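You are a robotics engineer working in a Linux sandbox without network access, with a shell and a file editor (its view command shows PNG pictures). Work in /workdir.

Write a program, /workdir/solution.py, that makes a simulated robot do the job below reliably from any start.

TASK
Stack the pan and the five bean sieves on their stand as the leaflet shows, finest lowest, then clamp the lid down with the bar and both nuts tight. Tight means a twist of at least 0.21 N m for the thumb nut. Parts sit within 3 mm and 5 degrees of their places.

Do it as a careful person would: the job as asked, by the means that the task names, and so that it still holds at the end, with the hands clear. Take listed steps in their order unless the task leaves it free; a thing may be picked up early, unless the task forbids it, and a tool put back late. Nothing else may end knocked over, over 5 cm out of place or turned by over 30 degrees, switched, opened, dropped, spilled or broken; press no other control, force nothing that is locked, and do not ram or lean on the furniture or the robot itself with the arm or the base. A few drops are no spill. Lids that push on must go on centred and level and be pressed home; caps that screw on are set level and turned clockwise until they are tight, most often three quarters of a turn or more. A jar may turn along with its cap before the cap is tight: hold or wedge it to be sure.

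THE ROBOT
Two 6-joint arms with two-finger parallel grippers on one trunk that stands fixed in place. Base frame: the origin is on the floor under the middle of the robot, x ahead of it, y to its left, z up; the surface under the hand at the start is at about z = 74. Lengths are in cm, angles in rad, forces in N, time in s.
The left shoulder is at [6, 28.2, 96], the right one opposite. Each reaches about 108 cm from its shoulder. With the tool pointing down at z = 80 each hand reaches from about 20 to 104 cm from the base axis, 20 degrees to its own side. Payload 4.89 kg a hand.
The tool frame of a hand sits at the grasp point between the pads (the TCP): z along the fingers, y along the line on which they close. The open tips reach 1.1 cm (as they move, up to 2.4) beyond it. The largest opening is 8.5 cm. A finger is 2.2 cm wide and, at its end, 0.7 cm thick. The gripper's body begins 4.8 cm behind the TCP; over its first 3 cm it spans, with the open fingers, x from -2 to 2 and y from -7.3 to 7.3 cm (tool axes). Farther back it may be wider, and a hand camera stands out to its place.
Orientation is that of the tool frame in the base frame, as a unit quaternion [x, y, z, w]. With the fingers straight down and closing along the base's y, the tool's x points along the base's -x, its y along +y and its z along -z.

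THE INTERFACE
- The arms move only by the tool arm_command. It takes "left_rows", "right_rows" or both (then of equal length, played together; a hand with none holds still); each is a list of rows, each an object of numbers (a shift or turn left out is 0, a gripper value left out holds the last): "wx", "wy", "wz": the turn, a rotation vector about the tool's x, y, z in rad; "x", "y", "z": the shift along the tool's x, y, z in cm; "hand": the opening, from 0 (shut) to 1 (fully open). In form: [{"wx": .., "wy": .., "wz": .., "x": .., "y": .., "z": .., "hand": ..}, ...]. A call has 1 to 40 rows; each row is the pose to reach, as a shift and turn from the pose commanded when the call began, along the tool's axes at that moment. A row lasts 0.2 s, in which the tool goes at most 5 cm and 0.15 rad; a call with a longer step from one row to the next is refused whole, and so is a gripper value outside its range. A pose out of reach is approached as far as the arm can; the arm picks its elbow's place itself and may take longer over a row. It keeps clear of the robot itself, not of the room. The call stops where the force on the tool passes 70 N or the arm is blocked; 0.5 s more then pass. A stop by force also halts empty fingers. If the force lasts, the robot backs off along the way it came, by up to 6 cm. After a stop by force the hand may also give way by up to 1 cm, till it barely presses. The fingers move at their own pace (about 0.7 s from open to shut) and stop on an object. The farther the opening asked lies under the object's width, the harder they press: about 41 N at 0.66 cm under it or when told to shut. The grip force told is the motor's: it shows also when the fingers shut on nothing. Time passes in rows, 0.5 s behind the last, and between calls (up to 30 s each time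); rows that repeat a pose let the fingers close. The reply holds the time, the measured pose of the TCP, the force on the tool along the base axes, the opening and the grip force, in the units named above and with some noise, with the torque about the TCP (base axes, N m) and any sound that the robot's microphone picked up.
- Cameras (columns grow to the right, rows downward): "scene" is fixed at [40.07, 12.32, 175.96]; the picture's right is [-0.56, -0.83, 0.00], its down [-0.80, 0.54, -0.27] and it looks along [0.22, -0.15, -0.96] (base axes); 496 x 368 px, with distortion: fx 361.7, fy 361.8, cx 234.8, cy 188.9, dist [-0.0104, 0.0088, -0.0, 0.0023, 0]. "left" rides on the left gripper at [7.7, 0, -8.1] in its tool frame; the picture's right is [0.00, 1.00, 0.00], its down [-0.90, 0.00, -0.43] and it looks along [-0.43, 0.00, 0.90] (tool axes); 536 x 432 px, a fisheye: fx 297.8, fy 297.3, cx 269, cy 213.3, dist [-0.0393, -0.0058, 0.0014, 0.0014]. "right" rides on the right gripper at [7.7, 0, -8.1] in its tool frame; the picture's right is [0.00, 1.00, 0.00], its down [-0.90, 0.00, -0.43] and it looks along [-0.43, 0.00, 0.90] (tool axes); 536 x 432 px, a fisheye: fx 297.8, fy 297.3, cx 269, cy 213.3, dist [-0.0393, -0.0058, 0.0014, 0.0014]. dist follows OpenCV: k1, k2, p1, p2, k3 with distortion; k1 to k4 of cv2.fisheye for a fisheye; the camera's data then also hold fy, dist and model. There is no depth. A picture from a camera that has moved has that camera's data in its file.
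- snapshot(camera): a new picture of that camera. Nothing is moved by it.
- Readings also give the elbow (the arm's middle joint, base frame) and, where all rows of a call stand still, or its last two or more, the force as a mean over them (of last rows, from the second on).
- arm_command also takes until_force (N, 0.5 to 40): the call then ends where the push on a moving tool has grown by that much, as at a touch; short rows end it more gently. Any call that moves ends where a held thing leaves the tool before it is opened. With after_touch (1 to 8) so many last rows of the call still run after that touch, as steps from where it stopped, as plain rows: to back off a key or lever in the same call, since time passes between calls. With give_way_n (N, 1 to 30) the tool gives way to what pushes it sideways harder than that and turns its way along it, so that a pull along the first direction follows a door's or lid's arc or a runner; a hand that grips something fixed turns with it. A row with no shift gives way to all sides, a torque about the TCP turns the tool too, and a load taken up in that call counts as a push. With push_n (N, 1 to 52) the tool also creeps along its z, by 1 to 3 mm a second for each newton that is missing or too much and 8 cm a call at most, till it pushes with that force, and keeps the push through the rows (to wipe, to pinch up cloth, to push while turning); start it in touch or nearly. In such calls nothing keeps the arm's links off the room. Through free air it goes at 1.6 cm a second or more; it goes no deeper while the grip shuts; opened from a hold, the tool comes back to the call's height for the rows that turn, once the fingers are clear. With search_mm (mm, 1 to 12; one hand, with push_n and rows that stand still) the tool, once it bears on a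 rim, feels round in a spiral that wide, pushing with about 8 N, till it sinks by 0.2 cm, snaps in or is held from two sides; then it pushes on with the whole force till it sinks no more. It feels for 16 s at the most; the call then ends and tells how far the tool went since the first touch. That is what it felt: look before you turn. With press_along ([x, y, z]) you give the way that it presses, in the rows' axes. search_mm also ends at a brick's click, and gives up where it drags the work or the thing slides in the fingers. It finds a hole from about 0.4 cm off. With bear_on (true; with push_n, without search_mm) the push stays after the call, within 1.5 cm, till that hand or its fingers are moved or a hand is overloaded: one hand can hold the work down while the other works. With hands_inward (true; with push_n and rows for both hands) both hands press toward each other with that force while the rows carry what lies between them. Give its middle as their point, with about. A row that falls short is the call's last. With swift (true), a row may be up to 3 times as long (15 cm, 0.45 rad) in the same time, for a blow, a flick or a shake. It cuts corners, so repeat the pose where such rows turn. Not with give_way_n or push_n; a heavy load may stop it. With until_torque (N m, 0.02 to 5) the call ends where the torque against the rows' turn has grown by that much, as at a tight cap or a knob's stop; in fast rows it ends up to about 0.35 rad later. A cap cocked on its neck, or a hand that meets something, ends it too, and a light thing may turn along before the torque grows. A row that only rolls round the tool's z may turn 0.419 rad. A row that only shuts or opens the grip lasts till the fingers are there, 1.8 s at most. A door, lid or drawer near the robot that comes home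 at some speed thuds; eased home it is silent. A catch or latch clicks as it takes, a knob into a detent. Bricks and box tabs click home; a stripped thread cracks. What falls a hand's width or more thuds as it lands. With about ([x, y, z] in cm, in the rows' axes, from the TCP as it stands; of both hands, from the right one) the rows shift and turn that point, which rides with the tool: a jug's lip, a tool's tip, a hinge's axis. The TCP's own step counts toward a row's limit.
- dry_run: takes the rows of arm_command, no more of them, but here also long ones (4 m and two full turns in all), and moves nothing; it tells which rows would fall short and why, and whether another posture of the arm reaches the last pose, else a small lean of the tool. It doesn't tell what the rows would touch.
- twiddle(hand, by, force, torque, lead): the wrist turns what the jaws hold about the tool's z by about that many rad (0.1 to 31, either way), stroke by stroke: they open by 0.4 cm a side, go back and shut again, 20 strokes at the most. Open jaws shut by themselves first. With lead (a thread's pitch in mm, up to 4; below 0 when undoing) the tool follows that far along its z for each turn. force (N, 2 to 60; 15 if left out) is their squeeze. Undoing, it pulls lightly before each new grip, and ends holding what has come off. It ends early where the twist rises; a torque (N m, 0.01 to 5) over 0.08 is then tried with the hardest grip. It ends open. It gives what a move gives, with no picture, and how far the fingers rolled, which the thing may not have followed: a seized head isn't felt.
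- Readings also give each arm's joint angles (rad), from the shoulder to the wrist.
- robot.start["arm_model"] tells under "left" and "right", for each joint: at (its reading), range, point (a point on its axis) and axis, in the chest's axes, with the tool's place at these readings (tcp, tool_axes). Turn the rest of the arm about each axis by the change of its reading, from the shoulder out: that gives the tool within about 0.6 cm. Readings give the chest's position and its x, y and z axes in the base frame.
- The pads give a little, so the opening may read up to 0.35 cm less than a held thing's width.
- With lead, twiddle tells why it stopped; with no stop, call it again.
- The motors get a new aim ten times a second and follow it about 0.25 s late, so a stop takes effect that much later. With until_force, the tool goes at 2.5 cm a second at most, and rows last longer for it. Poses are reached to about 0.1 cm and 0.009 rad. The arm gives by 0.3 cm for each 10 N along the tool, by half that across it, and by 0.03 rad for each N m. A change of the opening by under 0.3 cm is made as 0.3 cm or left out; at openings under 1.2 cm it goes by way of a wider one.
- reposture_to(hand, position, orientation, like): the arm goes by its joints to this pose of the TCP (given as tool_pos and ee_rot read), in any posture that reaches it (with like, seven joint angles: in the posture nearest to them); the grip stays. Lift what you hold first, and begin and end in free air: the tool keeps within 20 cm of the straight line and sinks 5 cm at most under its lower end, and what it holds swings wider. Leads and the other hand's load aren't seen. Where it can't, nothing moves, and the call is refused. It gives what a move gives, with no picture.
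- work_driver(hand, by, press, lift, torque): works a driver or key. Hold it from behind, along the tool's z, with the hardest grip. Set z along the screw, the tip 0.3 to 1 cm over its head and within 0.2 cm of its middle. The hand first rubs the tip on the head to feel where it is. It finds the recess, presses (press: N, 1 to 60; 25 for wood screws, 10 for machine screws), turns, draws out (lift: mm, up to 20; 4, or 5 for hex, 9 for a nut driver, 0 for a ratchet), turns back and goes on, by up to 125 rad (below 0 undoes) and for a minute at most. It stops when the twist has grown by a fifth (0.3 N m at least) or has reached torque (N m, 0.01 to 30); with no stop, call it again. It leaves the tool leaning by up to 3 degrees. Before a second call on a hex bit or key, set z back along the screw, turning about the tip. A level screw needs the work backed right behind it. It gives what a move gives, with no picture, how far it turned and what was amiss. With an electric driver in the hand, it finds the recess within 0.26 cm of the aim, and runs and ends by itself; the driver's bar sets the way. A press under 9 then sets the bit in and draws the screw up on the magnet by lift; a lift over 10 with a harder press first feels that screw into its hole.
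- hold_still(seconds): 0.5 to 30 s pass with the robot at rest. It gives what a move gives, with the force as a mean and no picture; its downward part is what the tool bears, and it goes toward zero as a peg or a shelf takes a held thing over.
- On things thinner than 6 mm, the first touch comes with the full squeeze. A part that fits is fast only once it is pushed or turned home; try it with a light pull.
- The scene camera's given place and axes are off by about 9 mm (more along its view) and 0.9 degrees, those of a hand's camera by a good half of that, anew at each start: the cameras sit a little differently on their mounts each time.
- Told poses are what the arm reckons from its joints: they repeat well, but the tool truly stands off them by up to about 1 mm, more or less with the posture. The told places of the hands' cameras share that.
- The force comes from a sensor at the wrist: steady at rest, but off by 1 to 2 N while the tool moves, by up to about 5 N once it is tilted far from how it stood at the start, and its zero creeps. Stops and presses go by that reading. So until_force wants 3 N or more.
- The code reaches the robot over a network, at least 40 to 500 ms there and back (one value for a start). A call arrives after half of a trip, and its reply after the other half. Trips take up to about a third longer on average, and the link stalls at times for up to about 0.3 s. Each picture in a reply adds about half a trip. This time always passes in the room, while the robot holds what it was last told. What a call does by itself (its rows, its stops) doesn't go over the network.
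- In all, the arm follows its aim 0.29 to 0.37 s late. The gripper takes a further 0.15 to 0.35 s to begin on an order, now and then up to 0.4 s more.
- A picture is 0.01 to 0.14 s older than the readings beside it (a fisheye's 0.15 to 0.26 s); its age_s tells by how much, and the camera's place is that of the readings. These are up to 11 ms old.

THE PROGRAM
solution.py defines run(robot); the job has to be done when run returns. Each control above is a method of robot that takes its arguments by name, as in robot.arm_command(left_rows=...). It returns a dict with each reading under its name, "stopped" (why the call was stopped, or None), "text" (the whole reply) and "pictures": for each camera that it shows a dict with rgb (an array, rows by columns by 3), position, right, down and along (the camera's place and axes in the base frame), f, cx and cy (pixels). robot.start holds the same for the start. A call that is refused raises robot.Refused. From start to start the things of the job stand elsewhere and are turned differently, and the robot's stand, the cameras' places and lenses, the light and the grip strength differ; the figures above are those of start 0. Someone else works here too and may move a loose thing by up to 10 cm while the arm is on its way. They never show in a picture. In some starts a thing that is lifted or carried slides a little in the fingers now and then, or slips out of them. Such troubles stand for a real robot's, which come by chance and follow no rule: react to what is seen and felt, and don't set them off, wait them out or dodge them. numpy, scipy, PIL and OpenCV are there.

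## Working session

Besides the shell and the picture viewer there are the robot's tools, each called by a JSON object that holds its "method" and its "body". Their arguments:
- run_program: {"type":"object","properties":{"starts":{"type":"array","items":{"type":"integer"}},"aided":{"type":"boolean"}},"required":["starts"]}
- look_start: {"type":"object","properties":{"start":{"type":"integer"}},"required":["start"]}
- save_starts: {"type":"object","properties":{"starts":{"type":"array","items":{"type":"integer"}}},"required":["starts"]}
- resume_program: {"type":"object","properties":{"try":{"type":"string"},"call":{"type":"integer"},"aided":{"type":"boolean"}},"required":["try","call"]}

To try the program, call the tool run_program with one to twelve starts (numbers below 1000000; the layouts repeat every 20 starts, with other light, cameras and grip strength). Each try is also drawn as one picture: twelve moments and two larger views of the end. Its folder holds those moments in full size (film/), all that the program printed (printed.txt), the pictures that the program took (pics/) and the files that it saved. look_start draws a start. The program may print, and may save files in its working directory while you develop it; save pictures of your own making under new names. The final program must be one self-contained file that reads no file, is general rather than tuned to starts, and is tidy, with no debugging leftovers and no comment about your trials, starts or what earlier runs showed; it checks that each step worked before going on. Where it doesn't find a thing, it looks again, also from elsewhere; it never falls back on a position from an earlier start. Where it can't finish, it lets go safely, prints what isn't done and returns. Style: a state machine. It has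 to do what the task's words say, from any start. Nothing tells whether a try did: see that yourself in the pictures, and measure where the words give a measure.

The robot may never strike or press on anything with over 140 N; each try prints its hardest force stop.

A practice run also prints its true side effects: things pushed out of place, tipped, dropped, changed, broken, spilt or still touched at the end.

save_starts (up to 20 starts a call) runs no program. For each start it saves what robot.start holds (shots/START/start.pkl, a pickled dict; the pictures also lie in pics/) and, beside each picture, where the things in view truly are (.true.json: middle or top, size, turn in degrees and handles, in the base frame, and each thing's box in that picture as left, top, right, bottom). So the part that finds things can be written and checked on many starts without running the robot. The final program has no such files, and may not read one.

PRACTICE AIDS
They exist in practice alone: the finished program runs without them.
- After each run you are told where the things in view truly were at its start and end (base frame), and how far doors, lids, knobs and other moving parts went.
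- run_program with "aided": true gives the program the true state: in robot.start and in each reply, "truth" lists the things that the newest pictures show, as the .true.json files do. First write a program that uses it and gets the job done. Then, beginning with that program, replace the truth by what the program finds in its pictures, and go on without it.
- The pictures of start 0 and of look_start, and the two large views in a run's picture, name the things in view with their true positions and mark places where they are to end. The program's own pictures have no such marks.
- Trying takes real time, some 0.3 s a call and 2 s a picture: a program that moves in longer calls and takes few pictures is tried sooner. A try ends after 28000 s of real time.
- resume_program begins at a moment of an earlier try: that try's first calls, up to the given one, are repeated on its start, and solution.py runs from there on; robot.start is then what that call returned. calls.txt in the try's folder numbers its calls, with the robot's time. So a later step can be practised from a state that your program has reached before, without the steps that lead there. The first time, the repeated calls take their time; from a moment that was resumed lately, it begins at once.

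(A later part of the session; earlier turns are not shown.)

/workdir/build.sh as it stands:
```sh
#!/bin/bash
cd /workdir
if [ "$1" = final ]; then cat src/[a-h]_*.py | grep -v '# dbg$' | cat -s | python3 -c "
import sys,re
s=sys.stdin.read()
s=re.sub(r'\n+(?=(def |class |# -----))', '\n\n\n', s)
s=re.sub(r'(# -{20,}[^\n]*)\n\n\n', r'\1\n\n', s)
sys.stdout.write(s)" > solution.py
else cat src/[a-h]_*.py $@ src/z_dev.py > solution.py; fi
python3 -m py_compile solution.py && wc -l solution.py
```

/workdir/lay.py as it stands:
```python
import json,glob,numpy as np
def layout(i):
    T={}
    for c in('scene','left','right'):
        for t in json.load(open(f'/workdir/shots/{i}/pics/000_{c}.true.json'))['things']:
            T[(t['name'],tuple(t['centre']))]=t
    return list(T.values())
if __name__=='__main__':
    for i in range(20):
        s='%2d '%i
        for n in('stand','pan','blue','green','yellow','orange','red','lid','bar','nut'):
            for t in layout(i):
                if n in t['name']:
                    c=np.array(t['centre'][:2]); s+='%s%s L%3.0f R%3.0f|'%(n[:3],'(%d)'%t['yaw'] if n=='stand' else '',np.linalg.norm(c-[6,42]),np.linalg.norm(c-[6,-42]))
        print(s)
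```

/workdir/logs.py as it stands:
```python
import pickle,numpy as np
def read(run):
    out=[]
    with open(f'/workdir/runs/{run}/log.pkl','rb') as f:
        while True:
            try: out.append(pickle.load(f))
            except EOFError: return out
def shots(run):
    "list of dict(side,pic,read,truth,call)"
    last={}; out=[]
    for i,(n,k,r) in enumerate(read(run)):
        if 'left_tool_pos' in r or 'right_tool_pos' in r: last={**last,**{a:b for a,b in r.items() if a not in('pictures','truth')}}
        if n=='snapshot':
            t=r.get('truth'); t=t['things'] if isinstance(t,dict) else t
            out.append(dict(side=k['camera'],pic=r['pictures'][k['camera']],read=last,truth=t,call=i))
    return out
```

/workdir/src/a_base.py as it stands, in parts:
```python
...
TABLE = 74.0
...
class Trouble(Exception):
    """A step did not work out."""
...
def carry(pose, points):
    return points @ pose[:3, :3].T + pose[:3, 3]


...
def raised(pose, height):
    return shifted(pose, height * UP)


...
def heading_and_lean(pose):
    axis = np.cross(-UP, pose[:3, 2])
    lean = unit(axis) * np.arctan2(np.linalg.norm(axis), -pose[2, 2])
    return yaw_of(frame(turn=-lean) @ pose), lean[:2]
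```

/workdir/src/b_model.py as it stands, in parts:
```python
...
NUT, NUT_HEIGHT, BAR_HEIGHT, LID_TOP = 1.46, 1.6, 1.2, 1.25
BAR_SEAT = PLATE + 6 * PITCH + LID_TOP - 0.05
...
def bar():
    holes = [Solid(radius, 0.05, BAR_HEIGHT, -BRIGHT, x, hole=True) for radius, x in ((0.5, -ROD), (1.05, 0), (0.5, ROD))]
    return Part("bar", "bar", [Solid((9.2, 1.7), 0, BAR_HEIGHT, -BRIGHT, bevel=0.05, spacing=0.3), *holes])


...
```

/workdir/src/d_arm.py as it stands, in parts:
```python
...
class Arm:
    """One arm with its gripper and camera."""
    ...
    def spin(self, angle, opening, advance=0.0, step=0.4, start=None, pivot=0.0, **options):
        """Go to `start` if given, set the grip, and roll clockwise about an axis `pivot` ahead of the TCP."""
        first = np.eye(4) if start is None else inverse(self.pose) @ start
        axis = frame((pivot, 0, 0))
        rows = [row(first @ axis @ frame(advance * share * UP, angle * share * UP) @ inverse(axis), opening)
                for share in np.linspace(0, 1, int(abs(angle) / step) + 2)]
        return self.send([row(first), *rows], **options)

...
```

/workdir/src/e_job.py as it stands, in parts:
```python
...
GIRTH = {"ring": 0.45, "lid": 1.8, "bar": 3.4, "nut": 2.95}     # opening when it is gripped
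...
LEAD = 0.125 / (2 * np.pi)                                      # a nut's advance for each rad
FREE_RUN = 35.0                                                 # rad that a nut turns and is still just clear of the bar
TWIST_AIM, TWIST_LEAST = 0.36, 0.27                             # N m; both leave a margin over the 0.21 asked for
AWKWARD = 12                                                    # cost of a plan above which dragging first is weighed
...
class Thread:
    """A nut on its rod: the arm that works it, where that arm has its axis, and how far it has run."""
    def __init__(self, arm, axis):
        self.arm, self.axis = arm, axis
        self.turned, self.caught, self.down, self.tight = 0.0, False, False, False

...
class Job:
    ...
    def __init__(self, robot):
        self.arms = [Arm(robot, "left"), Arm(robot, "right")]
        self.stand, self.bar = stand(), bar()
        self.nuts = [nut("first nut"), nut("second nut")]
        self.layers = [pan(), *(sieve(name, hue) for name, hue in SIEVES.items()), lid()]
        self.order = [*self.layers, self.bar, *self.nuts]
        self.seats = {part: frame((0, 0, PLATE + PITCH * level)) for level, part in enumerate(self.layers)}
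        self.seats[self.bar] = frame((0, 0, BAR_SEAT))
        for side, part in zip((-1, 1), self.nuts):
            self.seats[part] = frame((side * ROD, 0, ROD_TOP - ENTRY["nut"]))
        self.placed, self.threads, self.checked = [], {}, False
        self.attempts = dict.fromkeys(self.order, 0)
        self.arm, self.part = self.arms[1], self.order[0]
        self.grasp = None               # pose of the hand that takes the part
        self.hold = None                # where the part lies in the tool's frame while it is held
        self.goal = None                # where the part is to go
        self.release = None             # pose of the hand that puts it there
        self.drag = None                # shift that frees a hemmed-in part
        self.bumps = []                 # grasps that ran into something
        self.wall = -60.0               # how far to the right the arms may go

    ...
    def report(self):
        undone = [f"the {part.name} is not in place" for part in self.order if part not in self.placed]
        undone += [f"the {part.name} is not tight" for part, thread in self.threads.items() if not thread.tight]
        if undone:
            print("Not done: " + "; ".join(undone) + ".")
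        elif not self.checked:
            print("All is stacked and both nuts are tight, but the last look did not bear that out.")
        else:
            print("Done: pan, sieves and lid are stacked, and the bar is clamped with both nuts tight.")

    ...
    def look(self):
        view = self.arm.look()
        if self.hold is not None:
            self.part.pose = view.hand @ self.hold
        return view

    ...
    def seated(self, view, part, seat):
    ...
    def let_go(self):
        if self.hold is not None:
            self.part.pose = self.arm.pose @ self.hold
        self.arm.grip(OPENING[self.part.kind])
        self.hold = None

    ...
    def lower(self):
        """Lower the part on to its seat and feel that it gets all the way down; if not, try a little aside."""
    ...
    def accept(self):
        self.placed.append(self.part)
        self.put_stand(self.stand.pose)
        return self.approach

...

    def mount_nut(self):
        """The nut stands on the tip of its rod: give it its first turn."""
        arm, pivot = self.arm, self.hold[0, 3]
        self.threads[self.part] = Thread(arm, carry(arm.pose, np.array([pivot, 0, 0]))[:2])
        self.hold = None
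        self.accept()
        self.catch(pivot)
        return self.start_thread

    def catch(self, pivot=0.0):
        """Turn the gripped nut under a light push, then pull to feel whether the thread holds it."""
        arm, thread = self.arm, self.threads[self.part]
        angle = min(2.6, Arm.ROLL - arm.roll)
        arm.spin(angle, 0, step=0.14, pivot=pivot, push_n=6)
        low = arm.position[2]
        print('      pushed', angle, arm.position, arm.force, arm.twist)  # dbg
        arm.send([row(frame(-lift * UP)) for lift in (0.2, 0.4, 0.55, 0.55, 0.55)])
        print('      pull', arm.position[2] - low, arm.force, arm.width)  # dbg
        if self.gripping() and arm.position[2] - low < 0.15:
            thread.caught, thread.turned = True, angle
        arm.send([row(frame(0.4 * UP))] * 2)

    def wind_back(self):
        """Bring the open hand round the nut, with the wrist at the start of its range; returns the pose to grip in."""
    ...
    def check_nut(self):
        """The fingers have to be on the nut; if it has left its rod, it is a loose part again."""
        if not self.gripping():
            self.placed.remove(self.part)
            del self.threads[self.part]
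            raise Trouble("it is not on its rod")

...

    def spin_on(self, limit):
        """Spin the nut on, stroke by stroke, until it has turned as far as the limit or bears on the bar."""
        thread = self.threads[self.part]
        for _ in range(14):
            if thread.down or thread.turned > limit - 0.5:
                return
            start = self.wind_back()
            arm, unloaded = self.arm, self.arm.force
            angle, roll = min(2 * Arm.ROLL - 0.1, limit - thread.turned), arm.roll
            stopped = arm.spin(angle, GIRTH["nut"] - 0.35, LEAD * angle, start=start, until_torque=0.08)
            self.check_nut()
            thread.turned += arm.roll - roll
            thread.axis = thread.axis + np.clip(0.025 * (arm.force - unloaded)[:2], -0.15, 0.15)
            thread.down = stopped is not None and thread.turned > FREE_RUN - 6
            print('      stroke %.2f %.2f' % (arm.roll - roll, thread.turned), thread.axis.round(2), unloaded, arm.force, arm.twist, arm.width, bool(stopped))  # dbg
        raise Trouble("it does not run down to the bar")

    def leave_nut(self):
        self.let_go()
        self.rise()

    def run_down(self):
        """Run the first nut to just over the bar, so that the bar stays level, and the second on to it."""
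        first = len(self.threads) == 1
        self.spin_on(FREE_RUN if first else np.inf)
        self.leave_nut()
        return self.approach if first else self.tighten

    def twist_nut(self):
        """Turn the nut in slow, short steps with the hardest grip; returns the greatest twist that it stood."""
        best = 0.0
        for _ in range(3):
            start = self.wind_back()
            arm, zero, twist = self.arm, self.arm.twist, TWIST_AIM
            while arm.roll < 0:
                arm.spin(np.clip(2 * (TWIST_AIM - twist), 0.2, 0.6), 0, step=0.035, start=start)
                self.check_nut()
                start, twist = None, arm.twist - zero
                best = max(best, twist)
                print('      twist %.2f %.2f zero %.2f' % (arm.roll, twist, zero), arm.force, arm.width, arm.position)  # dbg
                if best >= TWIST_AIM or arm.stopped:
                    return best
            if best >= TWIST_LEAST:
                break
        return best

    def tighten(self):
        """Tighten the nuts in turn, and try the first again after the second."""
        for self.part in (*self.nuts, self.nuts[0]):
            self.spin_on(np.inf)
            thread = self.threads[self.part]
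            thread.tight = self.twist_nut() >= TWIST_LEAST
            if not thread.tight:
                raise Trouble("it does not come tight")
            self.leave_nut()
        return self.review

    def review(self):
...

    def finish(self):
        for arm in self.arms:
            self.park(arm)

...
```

```bash
cd /workdir && for r in 21 29 38; do python3 t12.py 012_start$r 2>&1 | awk '$0 !~ /asked -0.6[789]/ || /STOP/' | cut -c1-125 | tail -26; done
```

```text
012_start21
232 t363 nut -4 rows 21 asked 2.60 hand 0.00 nut 0.00 sum 0.00 z 95.9 tw 0.04 w 2.93 g 39.4 [-5.7, -2.3, 4.5] 
233 t364 nut -4 rows 5 asked 0.00 hand 0.00 nut 0.00 sum 0.00 z 95.9 tw 0.04 w 2.93 g 39.8 [-4.2, -2.2, -5.4] 
234 t365 nut -4 rows 2 asked 0.00 hand 0.00 nut 0.00 sum 0.00 z 95.9 tw 0.03 w 2.93 g 39.9 [-5.4, -2.5, 2.7] 
236 t375 nut -4 rows 17 asked -0.68 hand 5.60 nut 5.62 sum 5.62 z 95.8 tw 0.01 w 2.99 g 19.1 [0.5, 0.6, 0.4] STOP
246 t424 nut -4 rows 13 asked -1.92 hand 4.37 nut 4.36 sum 32.17 z 95.2 tw 0.02 w 2.96 g 20.9 [0.4, -3.4, 0.7] 
258 t444 nut 0 rows 19 asked -0.50 hand -0.08 nut 0.00 sum 0.00 z 100.5 tw 0.00 w 2.99 g 39.9 [0.5, 0.1, -0.3] 
261 t447 nut -1 rows 4 asked 0.00 hand -0.00 nut -0.00 sum -0.00 z 99.8 tw -0.01 w 2.99 g 40.3 [0.7, 0.8, 0.0] 
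264 t450 nut -1 rows 5 asked 0.00 hand -0.00 nut 0.00 sum -0.00 z 96.9 tw 0.00 w 2.99 g 39.7 [0.1, 0.4, 0.0] 
265 t452 nut -1 rows 9 asked 0.00 hand 0.01 nut 0.02 sum 0.02 z 95.9 tw 0.00 w 2.96 g 40.7 [0.5, 0.2, 0.4] STOP
266 t457 nut -1 rows 21 asked 2.60 hand 2.59 nut 2.60 sum 2.62 z 95.9 tw 0.03 w 2.96 g 39.5 [-3.9, -3.7, 5.1] 
267 t458 nut -1 rows 5 asked 0.00 hand 0.00 nut 0.00 sum 2.62 z 95.9 tw 0.04 w 2.96 g 40.3 [-2.4, -3.3, -4.2] 
268 t460 nut -1 rows 2 asked 0.00 hand 0.00 nut 0.00 sum 2.62 z 95.9 tw 0.02 w 2.96 g 39.6 [-3.4, -3.7, 3.5] 
270 t465 nut -1 rows 17 asked -0.68 hand 0.00 nut 0.00 sum 2.62 z 95.9 tw 0.00 w 2.96 g 19.4 [-0.1, 0.2, 0.0] STOP
272 t469 nut -1 rows 17 asked -0.68 hand 0.08 nut 0.07 sum 2.69 z 95.9 tw -0.03 w 2.96 g 18.6 [0.0, 0.5, 0.6] STOP
274 t474 nut -1 rows 17 asked -0.68 hand 1.33 nut 1.34 sum 4.03 z 95.9 tw -0.03 w 2.93 g 18.3 [-0.1, 0.2, -0.2] STOP
276 t478 nut -1 rows 17 asked -0.67 hand 0.01 nut 0.00 sum 4.03 z 95.9 tw 0.00 w 2.99 g 22.3 [0.9, -0.1, 0.2] STOP
278 t482 nut -1 rows 17 asked -0.68 hand 1.64 nut 1.62 sum 5.65 z 95.8 tw -0.02 w 2.99 g 22.4 [-0.4, 0.4, -0.2] STOP
280 t487 nut -1 rows 17 asked -0.67 hand 2.23 nut 2.22 sum 7.87 z 95.8 tw -0.03 w 2.99 g 22.4 [0.4, 0.1, 0.6] STOP
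282 t491 nut -1 rows 17 asked -0.68 hand 0.00 nut 0.00 sum 7.87 z 95.8 tw 0.02 w 2.96 g 18.7 [0.9, 0.6, 0.7] STOP
284 t497 nut -1 rows 17 asked -0.68 hand 4.39 nut 4.45 sum 12.32 z 95.7 tw -0.03 w 2.93 g 17.7 [0.2, 0.4, 0.7] STOP
294 t546 nut -1 rows 17 asked -0.68 hand 5.31 nut 4.90 sum 39.46 z 95.1 tw -0.18 w 2.87 g 17.0 [1.7, 1.6, 0.5] STOP
302 t574 nut -4 rows 17 asked -0.68 hand 2.81 nut 0.00 sum 35.38 z 95.2 tw -0.01 w 2.96 g 19.5 [0.4, 0.6, 0.5] STOP
304 t580 nut -4 rows 8 asked 0.21 hand 0.19 nut 0.00 sum 35.38 z 95.2 tw 0.57 w 2.96 g 39.4 [0.5, 0.8, 0.4] 
309 t590 nut -1 rows 8 asked 0.20 hand 0.19 nut 0.07 sum 39.53 z 95.2 tw 0.43 w 2.93 g 39.4 [1.9, -4.2, 0.2] 
314 t601 nut -4 rows 8 asked 0.21 hand 0.20 nut 0.00 sum 35.38 z 95.2 tw 0.58 w 2.96 g 39.6 [-0.3, 0.8, 0.5] 
336 t777 nut -3 rows 13 asked 0.38 hand 0.38 nut 0.38 sum 39.04 z 95.1 tw 0.19 w 2.96 g 28.5 [2.1, -1.6, -0.7] 
337 t780 nut -3 rows 12 asked 0.32 hand 0.32 nut 0.31 sum 39.36 z 95.1 tw 0.22 w 2.96 g 28.6 [1.8, -2.1, -0.2] 
338 t783 nut -3 rows 10 asked 0.26 hand 0.26 nut 0.26 sum 39.62 z 95.1 tw 0.22 w 2.96 g 29.2 [2.0, -2.8, -0.3] 
339 t786 nut -3 rows 10 asked 0.26 hand 0.26 nut 0.24 sum 39.86 z 95.1 tw 0.26 w 2.96 g 29.4 [1.5, -3.4, 0.1] 
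340 t789 nut -3 rows 8 asked 0.20 hand 0.20 nut 0.09 sum 39.95 z 95.1 tw 0.26 w 3.0 g 28.4 [2.9, -2.7, -0.1] 
341 t792 nut -3 rows 8 asked 0.20 hand 0.21 nut -0.00 sum 39.95 z 95.1 tw 0.13 w 2.92 g 29.5 [1.5, -2.2, -0.5] 
342 t796 nut -3 rows 15 asked 0.44 hand 0.44 nut 0.00 sum 39.95 z 95.1 tw 0.15 w 2.96 g 29.1 [0.1, -2.1, -0.4] 
348 t813 nut 1 rows 8 asked 0.20 hand 0.20 nut 0.21 sum 30.56 z 95.3 tw 0.09 w 3.0 g 28.9 [-0.2, 0.1, 0.0] 
349 t818 nut 1 rows 18 asked 0.54 hand 0.54 nut 0.54 sum 31.10 z 95.3 tw 0.07 w 3.0 g 28.9 [-0.4, -0.2, -0.2] 
350 t822 nut 1 rows 19 asked 0.58 hand 0.58 nut 0.58 sum 31.68 z 95.3 tw 0.10 w 3.0 g 29.0 [0.0, 0.6, -0.1] 
351 t827 nut 1 rows 17 asked 0.52 hand 0.52 nut 0.51 sum 32.18 z 95.3 tw 0.15 w 3.0 g 29.2 [-0.2, 0.2, -0.1] 
352 t830 nut 1 rows 14 asked 0.42 hand 0.42 nut 0.30 sum 32.48 z 95.3 tw 0.08 w 2.92 g 28.9 [-0.1, 0.9, 0.1] 
353 t835 nut 1 rows 18 asked 0.56 hand 0.56 nut 0.52 sum 33.00 z 95.3 tw 0.18 w 2.92 g 28.6 [-0.6, -0.2, 0.2] 
355 t842 nut 1 rows 8 asked 0.20 hand 0.19 nut 0.12 sum 33.13 z 95.3 tw 0.17 w 2.96 g 29.4 [0.5, 0.1, 2.8] 
356 t845 nut 1 rows 13 asked 0.38 hand 0.38 nut 0.24 sum 33.37 z 95.3 tw 0.20 w 2.88 g 29.2 [-1.3, 2.4, -0.9] 
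357 t849 nut 1 rows 12 asked 0.32 hand 0.32 nut 0.31 sum 33.68 z 95.3 tw 0.24 w 2.88 g 29.1 [-2.2, 3.1, -0.3] 
358 t852 nut 1 rows 9 asked 0.24 hand 0.24 nut 0.24 sum 33.93 z 95.3 tw 0.24 w 2.88 g 28.9 [1.6, 4.7, -0.1] 
359 t854 nut 1 rows 9 asked 0.24 hand 0.23 nut 0.23 sum 34.16 z 95.3 tw 0.23 w 2.88 g 28.8 [0.7, 4.7, -0.2] 
360 t857 nut 1 rows 10 asked 0.26 hand 0.26 nut 0.24 sum 34.40 z 95.2 tw 0.25 w 2.88 g 29.2 [2.0, 2.5, -0.1] 
361 t860 nut 1 rows 9 asked 0.22 hand 0.22 nut 0.23 sum 34.63 z 95.2 tw 0.23 w 2.92 g 29.0 [5.4, 4.3, 0.7] 
362 t863 nut 1 rows 10 asked 0.26 hand 0.26 nut 0.24 sum 34.87 z 95.2 tw 0.28 w 2.92 g 28.9 [4.8, 4.1, 0.7] 
363 t866 nut 1 rows 8 asked 0.20 hand 0.20 nut 0.21 sum 35.08 z 95.2 tw 0.28 w 2.92 g 29.2 [4.6, 4.3, -0.2] 
364 t868 nut 1 rows 8 asked 0.20 hand 0.20 nut 0.19 sum 35.27 z 95.2 tw 0.28 w 2.92 g 29.0 [6.6, 2.9, 0.0] 
365 t871 nut 1 rows 8 asked 0.20 hand 0.20 nut 0.19 sum 35.47 z 95.2 tw 0.30 w 2.92 g 28.5 [5.5, 2.2, 0.0] 
366 t874 nut 1 rows 8 asked 0.20 hand 0.20 nut 0.19 sum 35.66 z 95.2 tw 0.33 w 2.92 g 28.7 [6.0, 2.3, -0.1] 
371 t889 nut -3 rows 8 asked 0.20 hand 0.18 nut 0.00 sum 39.93 z 95.1 tw 0.48 w 2.92 g 28.5 [0.5, -1.9, 0.0] 
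325 t595 nut 0 rows 17 asked -0.67 hand 2.32 nut 2.32 sum 38.47 z 95.2 tw -0.06 w 3.01 g 17.5 [0.0, 0.6, -0.2] STOP
330 t608 nut -3 rows 8 asked 0.20 hand 0.20 nut 0.19 sum 31.64 z 95.3 tw 0.03 w 3.01 g 36.0 [0.5, 0.2, 0.1] 
331 t612 nut -3 rows 20 asked 0.60 hand 0.60 nut 0.59 sum 32.24 z 95.2 tw 0.04 w 3.01 g 35.6 [0.3, 0.6, -0.1] 
332 t618 nut -3 rows 20 asked 0.60 hand 0.60 nut 0.61 sum 32.85 z 95.2 tw 0.02 w 3.01 g 35.6 [0.0, 0.4, -0.2] 
333 t623 nut -3 rows 20 asked 0.60 hand 0.60 nut 0.59 sum 33.44 z 95.2 tw 0.06 w 3.01 g 35.4 [-0.2, 0.9, -3.4] 
334 t627 nut -3 rows 20 asked 0.60 hand 0.60 nut 0.59 sum 34.03 z 95.2 tw 0.08 w 3.01 g 35.9 [-0.4, 0.1, -3.5] 
335 t632 nut -3 rows 20 asked 0.60 hand 0.60 nut 0.59 sum 34.63 z 95.2 tw 0.08 w 3.01 g 36.1 [0.1, 0.5, -3.4] 
337 t639 nut -3 rows 8 asked 0.20 hand 0.20 nut 0.19 sum 34.84 z 95.2 tw 0.07 w 3.01 g 36.0 [0.5, 0.5, 0.1] 
338 t644 nut -3 rows 20 asked 0.60 hand 0.60 nut 0.59 sum 35.43 z 95.2 tw 0.20 w 3.01 g 35.9 [0.3, 0.7, 0.1] 
339 t647 nut -3 rows 12 asked 0.34 hand 0.34 nut 0.35 sum 35.78 z 95.2 tw 0.27 w 3.01 g 36.1 [-1.6, 0.0, 1.1] 
340 t649 nut -3 rows 8 asked 0.20 hand 0.20 nut 0.19 sum 35.97 z 95.2 tw 0.32 w 3.01 g 35.3 [1.9, 0.8, 0.1] 
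341 t652 nut -3 rows 8 asked 0.20 hand 0.20 nut 0.19 sum 36.16 z 95.2 tw 0.32 w 3.01 g 35.3 [-0.6, 0.3, 0.3] 
342 t655 nut -3 rows 8 asked 0.20 hand 0.21 nut 0.19 sum 36.36 z 95.2 tw 0.24 w 3.01 g 35.4 [-1.3, 0.2, -0.4] 
343 t658 nut -3 rows 10 asked 0.26 hand 0.26 nut 0.03 sum 36.39 z 95.2 tw 0.08 w 2.97 g 35.7 [0.0, 0.7, -1.3] 
344 t662 nut -3 rows 19 asked 0.58 hand 0.57 nut 0.44 sum 36.83 z 95.2 tw 0.38 w 2.9 g 35.9 [-0.6, -0.5, -1.2] 
350 t678 nut 0 rows 8 asked 0.20 hand 0.18 nut 0.17 sum 38.64 z 95.2 tw 0.44 w 2.97 g 35.9 [-2.3, 2.3, 3.2] 
355 t688 nut -3 rows 8 asked 0.20 hand 0.19 nut 0.00 sum 36.83 z 95.2 tw 0.27 w 3.01 g 35.7 [-0.6, -0.4, 0.8] 
356 t691 nut -3 rows 9 asked 0.22 hand 0.22 nut 0.02 sum 36.84 z 95.2 tw 0.23 w 2.9 g 35.9 [0.6, 0.9, 0.4] 
357 t694 nut -3 rows 11 asked 0.30 hand 0.30 nut 0.00 sum 36.84 z 95.2 tw 0.33 w 3.01 g 35.6 [0.0, 0.4, 0.4] 
358 t696 nut -3 rows 8 asked 0.20 hand 0.20 nut -0.02 sum 36.83 z 95.2 tw 0.15 w 2.9 g 35.4 [0.1, 0.7, 0.4] 
359 t700 nut -3 rows 16 asked 0.46 hand 0.46 nut 0.02 sum 36.84 z 95.2 tw 0.18 w 2.97 g 35.9 [0.7, 0.7, 0.0] 
360 t704 nut -3 rows 14 asked 0.40 hand 0.40 nut 0.00 sum 36.84 z 95.2 tw 0.35 w 3.01 g 35.5 [0.3, 0.8, 0.0] 
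361 t706 nut -3 rows 8 asked 0.20 hand 0.21 nut -0.00 sum 36.84 z 95.2 tw 0.23 w 2.9 g 35.8 [0.4, 0.8, -0.2] 
362 t709 nut -3 rows 11 asked 0.30 hand 0.29 nut -0.00 sum 36.84 z 95.2 tw 0.35 w 3.01 g 35.9 [0.5, 0.5, 0.1] 
363 t711 nut -3 rows 8 asked 0.20 hand 0.21 nut -0.00 sum 36.84 z 95.2 tw 0.14 w 2.9 g 35.3 [0.4, 1.1, 0.0] 
364 t715 nut -3 rows 16 asked 0.48 hand 0.48 nut 0.00 sum 36.84 z 95.2 tw 0.14 w 2.97 g 35.6 [0.3, 0.0, 0.0] 
```

```bash
cd /workdir && grep -h "stopped" runs/012_start*/printed.txt | sed 's/.*stopped: //' | sort | uniq -c && grep -n -B12 -A12 "left the" runs/012_start38/printed.txt | cut -c1-200 && grep -h "seated.*nut\|seated bar" runs/012_start*/printed.txt
```

```text
      5 stopped in row 10 (left hand): the force on the tool changed by as much as was asked; the commanded pose now lies on the row's line, as far along as the tool got]
     18 stopped in row 10 (right hand): the force on the tool changed by as much as was asked; the commanded pose now lies on the row's line, as far along as the tool got]
      1 stopped in row 11 (left hand): the force on the tool changed by as much as was asked; the commanded pose now lies on the row's line, as far along as the tool got]
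      1 stopped in row 11 (right hand): the force on the tool changed by as much as was asked; the commanded pose now lies on the row's line, as far along as the tool got]
      1 stopped in row 11 (right hand): the torque grew by the amount asked; the commanded pose is now the measured one]
      1 stopped in row 13 (right hand): the torque grew by the amount asked; the commanded pose is now the measured one]
      4 stopped in row 16 (right hand): the force on the tool changed by as much as was asked; the commanded pose now lies on the row's line, as far along as the tool got]
      1 stopped in row 16 (right hand): the torque grew by the amount asked; the commanded pose is now the measured one]
      3 stopped in row 17 (right hand): the torque grew by the amount asked; the commanded pose is now the measured one]
      1 stopped in row 2 (right hand): the held thing left the tool; the commanded pose is now the measured one
      1 stopped in row 2 (right hand): the held thing left the tool; the commanded pose is now the measured one]
      9 stopped in row 2 (right hand): the torque grew by the amount asked; the commanded pose is now the measured one]
      4 stopped in row 3 (right hand): the torque grew by the amount asked; the commanded pose is now the measured one]
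      1 stopped in row 4 (right hand): the torque grew by the amount asked; the commanded pose is now the measured one]
      2 stopped in row 6 (right hand): the force on the tool changed by as much as was asked; the commanded pose now lies on the row's line, as far along as the tool got]
      8 stopped in row 7 (right hand): the force on the tool changed by as much as was asked; the commanded pose now lies on the row's line, as far along as the tool got]
      3 stopped in row 8 (right hand): the force on the tool changed by as much as was asked; the commanded pose now lies on the row's line, as far along as the tool got]
      2 stopped in row 8 (right hand): the torque grew by the amount asked; the commanded pose is now the measured one]
      1 stopped in row 9 (right hand): the force on the tool changed by as much as was asked; the commanded pose now lies on the row's line, as far along as the tool got]
      4 stopped in row 9 (right hand): the torque grew by the amount asked; the commanded pose is now the measured one]
209-      find second nut 0.94 (57.48 -22.44 74.00 t 0.0 0.0 y 0.0)
210-      grasp right (57.18 -22.95 77.11 t 8.5 14.7 y -120.0) moved 0.09 gap 1.69 drag [-3.         -5.19615242  0.        ]
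211-== take second nut right t 453.4 call 263
212-      grip 2.9 [0.33 0.82 0.68] (57.20 -22.92 77.13 t 8.5 14.7 y -120.0)
213-== drag_clear second nut right t 459.2 call 266
214-== approach second nut right t 464.4 call 268
215-      find second nut 0.90 (54.47 -27.67 74.00 t 0.0 0.0 y 0.0)
216-      grasp right (54.47 -27.67 76.80 t 0.0 0.0 y 180.0) moved 0.03 gap 3.31 drag None
217-== take second nut right t 470.6 call 271
218-      grip 2.9 [0.45 0.33 0.05] (54.51 -27.62 76.82 t 0.1 -0.0 y 179.7)
219-      in hand second nut (-0.04 -0.02 2.82 t -0.1 -0.0 y 179.7) 0.98 | loose (0.01 -0.01 2.74 t 0.6 -0.6 y 179.7) 1.00 
220-== sight second nut right t 479.2 call 277
221:   [278 t=480.1 arm_command stopped: stopped in row 2 (right hand): the held thing left the tool; the commanded pose is now the measured one]
222:second nut: the right arm stopped: stopped in row 2 (right hand): the held thing left the tool; the commanded pose is now the measured one
223-== recover second nut right t 480.1 call 278
224-== locate second nut right t 485.2 call 281
225-      find second nut 0.95 (54.48 -27.72 74.00 t 0.0 0.0 y 0.0)
226-== approach second nut right t 487.8 call 284
227-      find second nut 0.92 (54.43 -27.69 74.00 t 0.0 0.0 y 0.0)
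228-      grasp right (54.43 -27.69 76.80 t 0.0 0.0 y 180.0) moved 0.05 gap 3.33 drag None
229-== take second nut right t 491.7 call 287
230-      grip 2.9 [0.41 0.57 0.28] (54.47 -27.74 76.80 t 0.1 0.1 y -179.9)
231-      in hand second nut (-0.06 0.01 2.80 t -0.1 0.1 y -179.9) 0.97 | loose (-0.02 -0.02 2.72 t 0.8 1.4 y -179.9) 1.00 
232-== sight second nut right t 500.7 call 293
233-      in hand second nut (-0.01 -0.00 2.80 t -0.1 0.1 y -179.9) 0.95 | loose (-0.00 -0.02 2.77 t 0.9 0.8 y -179.9) 0.98 
234-      stand (58.45 -8.35 74.00 t 0.0 0.0 y 87.1) None
      seated bar (0.01 -0.06 0.01 t -0.2 0.1 y 0.2) 0.9375
      seated first nut (-0.01 -0.01 0.01 t 0.1 0.0 y -0.0) 0.9047619047619048
      seated second nut (0.13 0.01 -0.00 t -0.0 0.0 y 0.0) 0
      seated bar (0.08 -0.11 -0.08 t -0.0 -0.4 y 0.1) 0.9159663865546218
      seated bar (0.05 0.02 -0.13 t -0.9 -0.4 y -0.0) 0.9299363057324841
      seated first nut (0.01 0.07 -0.02 t 0.3 -0.2 y 0.0) 0.875
      seated second nut (0.07 -0.04 0.01 t -0.0 0.3 y 0.0) 0.8275862068965517
      seated bar (0.00 -0.24 -0.23 t -0.4 -2.0 y -0.2) 0.8974358974358975
      seated bar (0.08 -0.02 -0.02 t -0.2 0.4 y -0.1) 0.9176470588235294
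      seated first nut (-0.01 0.08 -0.01 t 0.3 0.1 y -0.0) 0.875
      seated second nut (0.05 0.00 -0.00 t 0.1 0.2 y -0.0) 0
      seated bar (0.04 -0.07 -0.06 t -0.8 -1.0 y 0.0) 0.9067796610169492
      seated bar (0.07 -0.04 0.04 t -0.2 0.2 y -0.1) 0.9230769230769231
      seated first nut (-0.01 -0.03 -0.02 t 0.1 -0.0 y 0.0) 0.8518518518518519
      seated second nut (0.14 -0.02 0.00 t 0.1 0.1 y -0.0) 0
      seated bar (0.11 -0.08 -0.04 t -0.1 -0.3 y -0.0) 0.8907563025210085
```

```bash
cd /workdir && python3 - <<'E'
from logs import *
L=read('012_start38')
for i in range(273,283):
    n,k,r=L[i]
    print(i,n,len(k.get('right_rows',[])), r.get('clock'), r.get('right_tool_pos'), r.get('right_width'), r.get('right_gripper_force'), r.get('stopped'), [l for l in r['text'].split('\n') if 'sound' in l or 'heard' in l])
print([ (round(x['z'],2)) for x in L[278][1]['right_rows']])
E
```

```text
273 arm_command 8 474.8 [54.46, -27.69, 76.83] 4.23 0.1 None []
274 arm_command 2 476.3 [54.51, -27.62, 76.82] 2.9 36.1 None []
275 hold_still 0 477.4 [54.51, -27.62, 76.82] 2.9 35.8 None []
276 snapshot 0 None None None None None []
277 arm_command 4 479.2 [54.51, -27.71, 78.81] 2.9 35.6 None []
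278 arm_command 18 480.1 [54.46, -27.69, 80.67] 0.0 26.8 stopped in row 2 (right hand): the held thing left the tool; the commanded pose is now the measured one []
279 hold_still 0 481.2 [54.48, -27.7, 80.65] 0.0 25.9 None []
280 arm_command 2 482.9 [54.48, -27.7, 80.65] 4.17 0.2 None []
281 arm_command 8 485.2 [54.4, -27.69, 103.5] 4.17 0.1 None []
282 arm_command 4 486.7 [51.55, -27.72, 108.01] 8.5 0.0 None []
[-1.12, -3.37, -6.73, -10.1, -13.47, -16.83, -20.2, -22.82, -24.32, -24.7, -24.71, -24.71, -24.72, -24.73, -24.73, -24.74, -24.74, -24.74]
```

```bash
cd /workdir && python3 - <<'E'
p='src/e_job.py'; s=open(p).read()
def rep(a,b):
    global s
    assert s.count(a)==1,(s.count(a),a)
    s=s.replace(a,b)
rep("FREE_RUN = 35.0 ","FREE_RUN = 36.0 ")
rep("TWIST_AIM, TWIST_LEAST = 0.36, 0.27 ","TWIST_AIM, TWIST_LEAST = 0.36, 0.26 ")
rep("self.turned, self.caught, self.down, self.tight = 0.0, False, False, False","self.turned, self.caught, self.tight, self.seen_home = 0.0, False, False, False")
rep("self.placed, self.threads, self.checked = [], {}, False","self.placed, self.threads = [], {}")
rep("        elif not self.checked:\n            print(\"All is stacked and both nuts are tight, but the last look did not bear that out.\")",
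    "        elif not all(thread.seen_home for thread in self.threads.values()):\n            print(\"All is stacked and both nuts are tight, but they were not seen to lie on the bar.\")")
a=s.index("    def mount_nut(self):"); b=s.index("    def catch(self")
s=s[:a]+'''    def mount_nut(self):
        """The nut stands on the tip of its rod: give it its first turn, unless it lies askew in the fingers."""
        arm, hold = self.arm, self.hold
        self.threads[self.part] = Thread(arm, carry(arm.pose, hold[:3, 3] * (1, 0, 1))[:2])
        self.hold = None
        self.accept()
        if np.linalg.norm(heading_and_lean(arm.pose)[1]) < 0.04:
            self.catch(hold[0, 3])
        else:
            self.leave_nut()
        return self.start_thread

'''+s[b:]
a=s.index("    def spin_on(self"); b=s.index("    def finish(self")
s=s[:a]+'''    def leave_nut(self):
        self.let_go()
        self.rise()

    def run_down(self):
        """Spin the nut on, stroke by stroke, to just over the bar, so that the bar stays level."""
        thread = self.threads[self.part]
        while thread.turned < FREE_RUN - 0.5:
            start = self.wind_back()
            arm, unloaded = self.arm, self.arm.force
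            angle = min(2 * Arm.ROLL - 0.1, FREE_RUN - thread.turned)
            if arm.spin(angle, GIRTH["nut"] - 0.4, LEAD * angle, start=start):
                raise Trouble(f"the {arm.side} arm stopped: {arm.stopped}")
            self.check_nut()
            thread.turned += angle
            thread.axis = thread.axis + np.clip(0.025 * (arm.force - unloaded)[:2], -0.15, 0.15)
            print('      stroke %.2f %.2f' % (angle, thread.turned), thread.axis.round(2), unloaded, arm.force, arm.twist, arm.width)  # dbg
        if len(self.threads) == len(self.nuts):
            return self.tighten
        self.leave_nut()
        return self.approach

    def twist_nut(self):
        """Turn the nut slowly with the hardest grip; returns whether it came to resist as a tight one does.

        Where the fingers slip over its ribs before the twist aimed at, the next stroke aims lower.
        """
        for aim in np.linspace(TWIST_AIM, TWIST_LEAST + 0.02, 4):
            start = self.wind_back()
            arm, zero = self.arm, self.arm.twist
            arm.spin(0, 0, start=start)
            self.check_nut()
            for _ in range(8):
                angle, rise = min(1.4, Arm.ROLL - arm.roll), max(0.05, aim - (arm.twist - zero))
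                if angle < 0.2:
                    break
                stopped = arm.spin(angle, 0, step=0.04, until_torque=rise)
                print('      twist aim %.2f rise %.2f roll %.2f twist %.2f zero %.2f' % (aim, rise, arm.roll, arm.twist - zero, zero), bool(stopped), arm.force, arm.width)  # dbg
                if stopped and arm.twist - zero >= TWIST_LEAST:
                    return True
        return False

    def tighten(self):
        """Tighten the nuts in turn, try the one done first again, and see that each lies on the bar."""
        for self.part in (self.nuts[1], *self.nuts):
            thread = self.threads[self.part]
            thread.tight = self.twist_nut()
            if not thread.tight:
                raise Trouble("it does not come tight")
            self.leave_nut()
            seat = self.seat(self.part)
            thread.seen_home = self.seated(self.look(), self.part, raised(seat, TABLE + BAR_SEAT + BAR_HEIGHT - seat[2, 3]))
        return self.finish

'''+s[b:]
open(p,'w').write(s)
E
./build.sh && cat mock.py | head -120
```

```text
1471 solution.py
import sys
from dev import *
import lay
class Mock:
    class Refused(Exception): pass
    def __init__(s,i):
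        s.start=pickle.load(open(f'shots/{i}/start.pkl','rb')); s.clock=0; s.n=0; s.arms={a:Arm(s,a) for a in('left','right')}; s.w={'left':8.5,'right':8.5}; s.J=None; s.tw=0
    def reply(s,stopped=None):
        r={'stopped':stopped}; s.n+=1
        for k,a in s.arms.items():
            r[k+'_tool_pos']=a.pose[:3,3]; r[k+'_ee_rot']=Rotation.from_matrix(a.pose[:3,:3]).as_quat(); r[k+'_width']=s.w[k]
            r[k+'_wrist_force']=[0,0,0]; r[k+'_torque']=[0,0,s.tw]; r[k+'_joint angles']=[0]*6+[a.sign*a.roll_at(a.pose)]
        return r
    def hold_still(s,seconds): s.clock+=seconds+.6; return s.reply()
    def arm_command(s,**k):
        stop=None; J=s.J; s.tw=0
        for side,a in s.arms.items():
            rows=k.get(side+'_rows')
            if not rows: continue
            assert len(rows)<=40,len(rows); p0=a.pose; prev=np.eye(4)
            for r in rows:
                st=frame([r[x] for x in'xyz'],[r['w'+x] for x in'xyz']); d=inverse(prev)@st; prev=st; w=Rotation.from_matrix(d[:3,:3]).as_rotvec()
                assert np.linalg.norm(d[:3,3])<=5 and (np.linalg.norm(w)<=.15 or (np.linalg.norm(w[:2])<1e-3 and abs(w[2])<.419)),(d,w)
                if 'hand' in r: assert 0<=r['hand']<=1; s.w[side]=max(r['hand']*8.5,GIRTH[J.part.kind])
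                th=J.threads.get(J.part)
                if th and len(rows)==5 and rows[-1]['z']==-0.55: continue
                if th and len(rows)==2 and rows[-1]['z']==0.4: continue
                a.pose=p0@st; s.clock+=.2
                if abs(a.roll_at(a.pose))>2.96: print('ROLL',a.roll_at(a.pose))
                if a.posture(a.pose)[1]>81.2: print('STRETCH',a.posture(a.pose)[1])
                if th and s.w[side]<3:
                    th.real=getattr(th,'real',0)+w[2]; s.tw=max(0,.3*(th.real-38.5))
                    if 'until_torque' in k and s.tw>.08: stop='torque'; break
                if 'until_force' in k and J.hold is not None and (a.pose@J.hold)[2,3]<J.goal[2,3]: stop='touch'; break
        s.clock+=.7; return s.reply(stop)
for i in map(int,sys.argv[1:]):
    R=Mock(i); J=R.J=Job(R); P=mkparts(lay.layout(i)); nuts=[p for p in P if p.name=='nut']
    T={p:(nuts.pop() if p.kind=='nut' else [q for q in P if q.name==p.name][0]).pose for p in [J.stand]+J.order}
    def find(part,*a):
        if part.pose is None: part.pose=T[part]
        return True
    J.find=find; J.watch_stand=lambda v:True; J.seated=lambda *a:True
    Arm.look=lambda a:type('V',(),dict(hand=a.pose.copy(),arm=a))
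    import dev; dev.in_hand=lambda v,p,e:e; dev.calibrate=lambda a,v,m,o:[p.pose for p in m]; dev.agreement=lambda *a:1; dev.fit=lambda v,p,pose,*a:pose
    J.run(); print(R.clock,R.n)
```

```bash
cd /workdir && sed -i "s/stop=None; J=s.J; s.tw=0/stop=None; J=s.J; t0=s.tw; s.tw=0/; s/if 'until_torque' in k and s.tw>.08/if 'until_torque' in k and s.tw-t0>k['until_torque']/" mock.py && python3 mock.py 3 | tail -32 | cut -c1-160
```

```text
      stroke 5.60 30.60 [64.53  1.2 ] [0. 0. 0.] [0. 0. 0.] 0 2.95
      stroke 5.40 36.00 [64.53  1.2 ] [0. 0. 0.] [0. 0. 0.] 0 2.95
== approach first nut right t 312.7999999999927 call 128
      grasp right (59.60 -21.50 76.80 t 0.0 0.0 y 180.0) moved 0.00 gap 1.50 drag None
== take second nut right t 318.0999999999924 call 129
      grip 2.95 [0. 0. 0.] (59.60 -21.50 76.80 t -0.0 0.0 y 180.0)
== sight second nut right t 325.0999999999921 call 133
      mark rod (65.07 -14.00 96.30 t 0.0 0.0 y -88.0) 1 off [0. 0. 0.]
== lower second nut right t 328.39999999999196 call 134
      touched True short -0.21 [0. 0.] [0. 0. 0.]
== mount_nut second nut right t 333.49999999999176 call 137
      pushed 2.6 [ 65.065 -13.995  98.486] [0. 0. 0.] 0
      pull 0.0 [0. 0. 0.] 2.95
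== start_thread second nut right t 339.7999999999915 call 140
== run_down second nut right t 339.7999999999915 call 140
      stroke 5.60 8.20 [ 65.07 -14.  ] [0. 0. 0.] [0. 0. 0.] 0 2.95
      stroke 5.60 13.80 [ 65.07 -14.  ] [0. 0. 0.] [0. 0. 0.] 0 2.95
      stroke 5.60 19.40 [ 65.07 -14.  ] [0. 0. 0.] [0. 0. 0.] 0 2.95
      stroke 5.60 25.00 [ 65.07 -14.  ] [0. 0. 0.] [0. 0. 0.] 0 2.95
      stroke 5.60 30.60 [ 65.07 -14.  ] [0. 0. 0.] [0. 0. 0.] 0 2.95
      stroke 5.40 36.00 [ 65.07 -14.  ] [0. 0. 0.] [0. 0. 0.] 0 2.95
== tighten second nut right t 387.9999999999891 call 152
      twist aim 0.36 rise 0.36 roll -1.40 twist 0.00 zero 0.00 False [0. 0. 0.] 2.95
      twist aim 0.36 rise 0.36 roll 0.00 twist 0.09 zero 0.00 False [0. 0. 0.] 2.95
      twist aim 0.36 rise 0.27 roll 0.93 twist 0.37 zero 0.00 True [0. 0. 0.] 2.95
      twist aim 0.36 rise 0.36 roll -1.40 twist 0.00 zero 0.00 False [0. 0. 0.] 2.95
      twist aim 0.36 rise 0.36 roll 0.00 twist 0.09 zero 0.00 False [0. 0. 0.] 2.95
      twist aim 0.36 rise 0.27 roll 0.93 twist 0.37 zero 0.00 True [0. 0. 0.] 2.95
      twist aim 0.36 rise 0.05 roll -2.61 twist 0.43 zero 0.00 True [0. 0. 0.] 2.95
== finish second nut right t 471.89999999998497 call 175
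Done: pan, sieves and lid are stacked, and the bar is clamped with both nuts tight.
477.3999999999847 176
```

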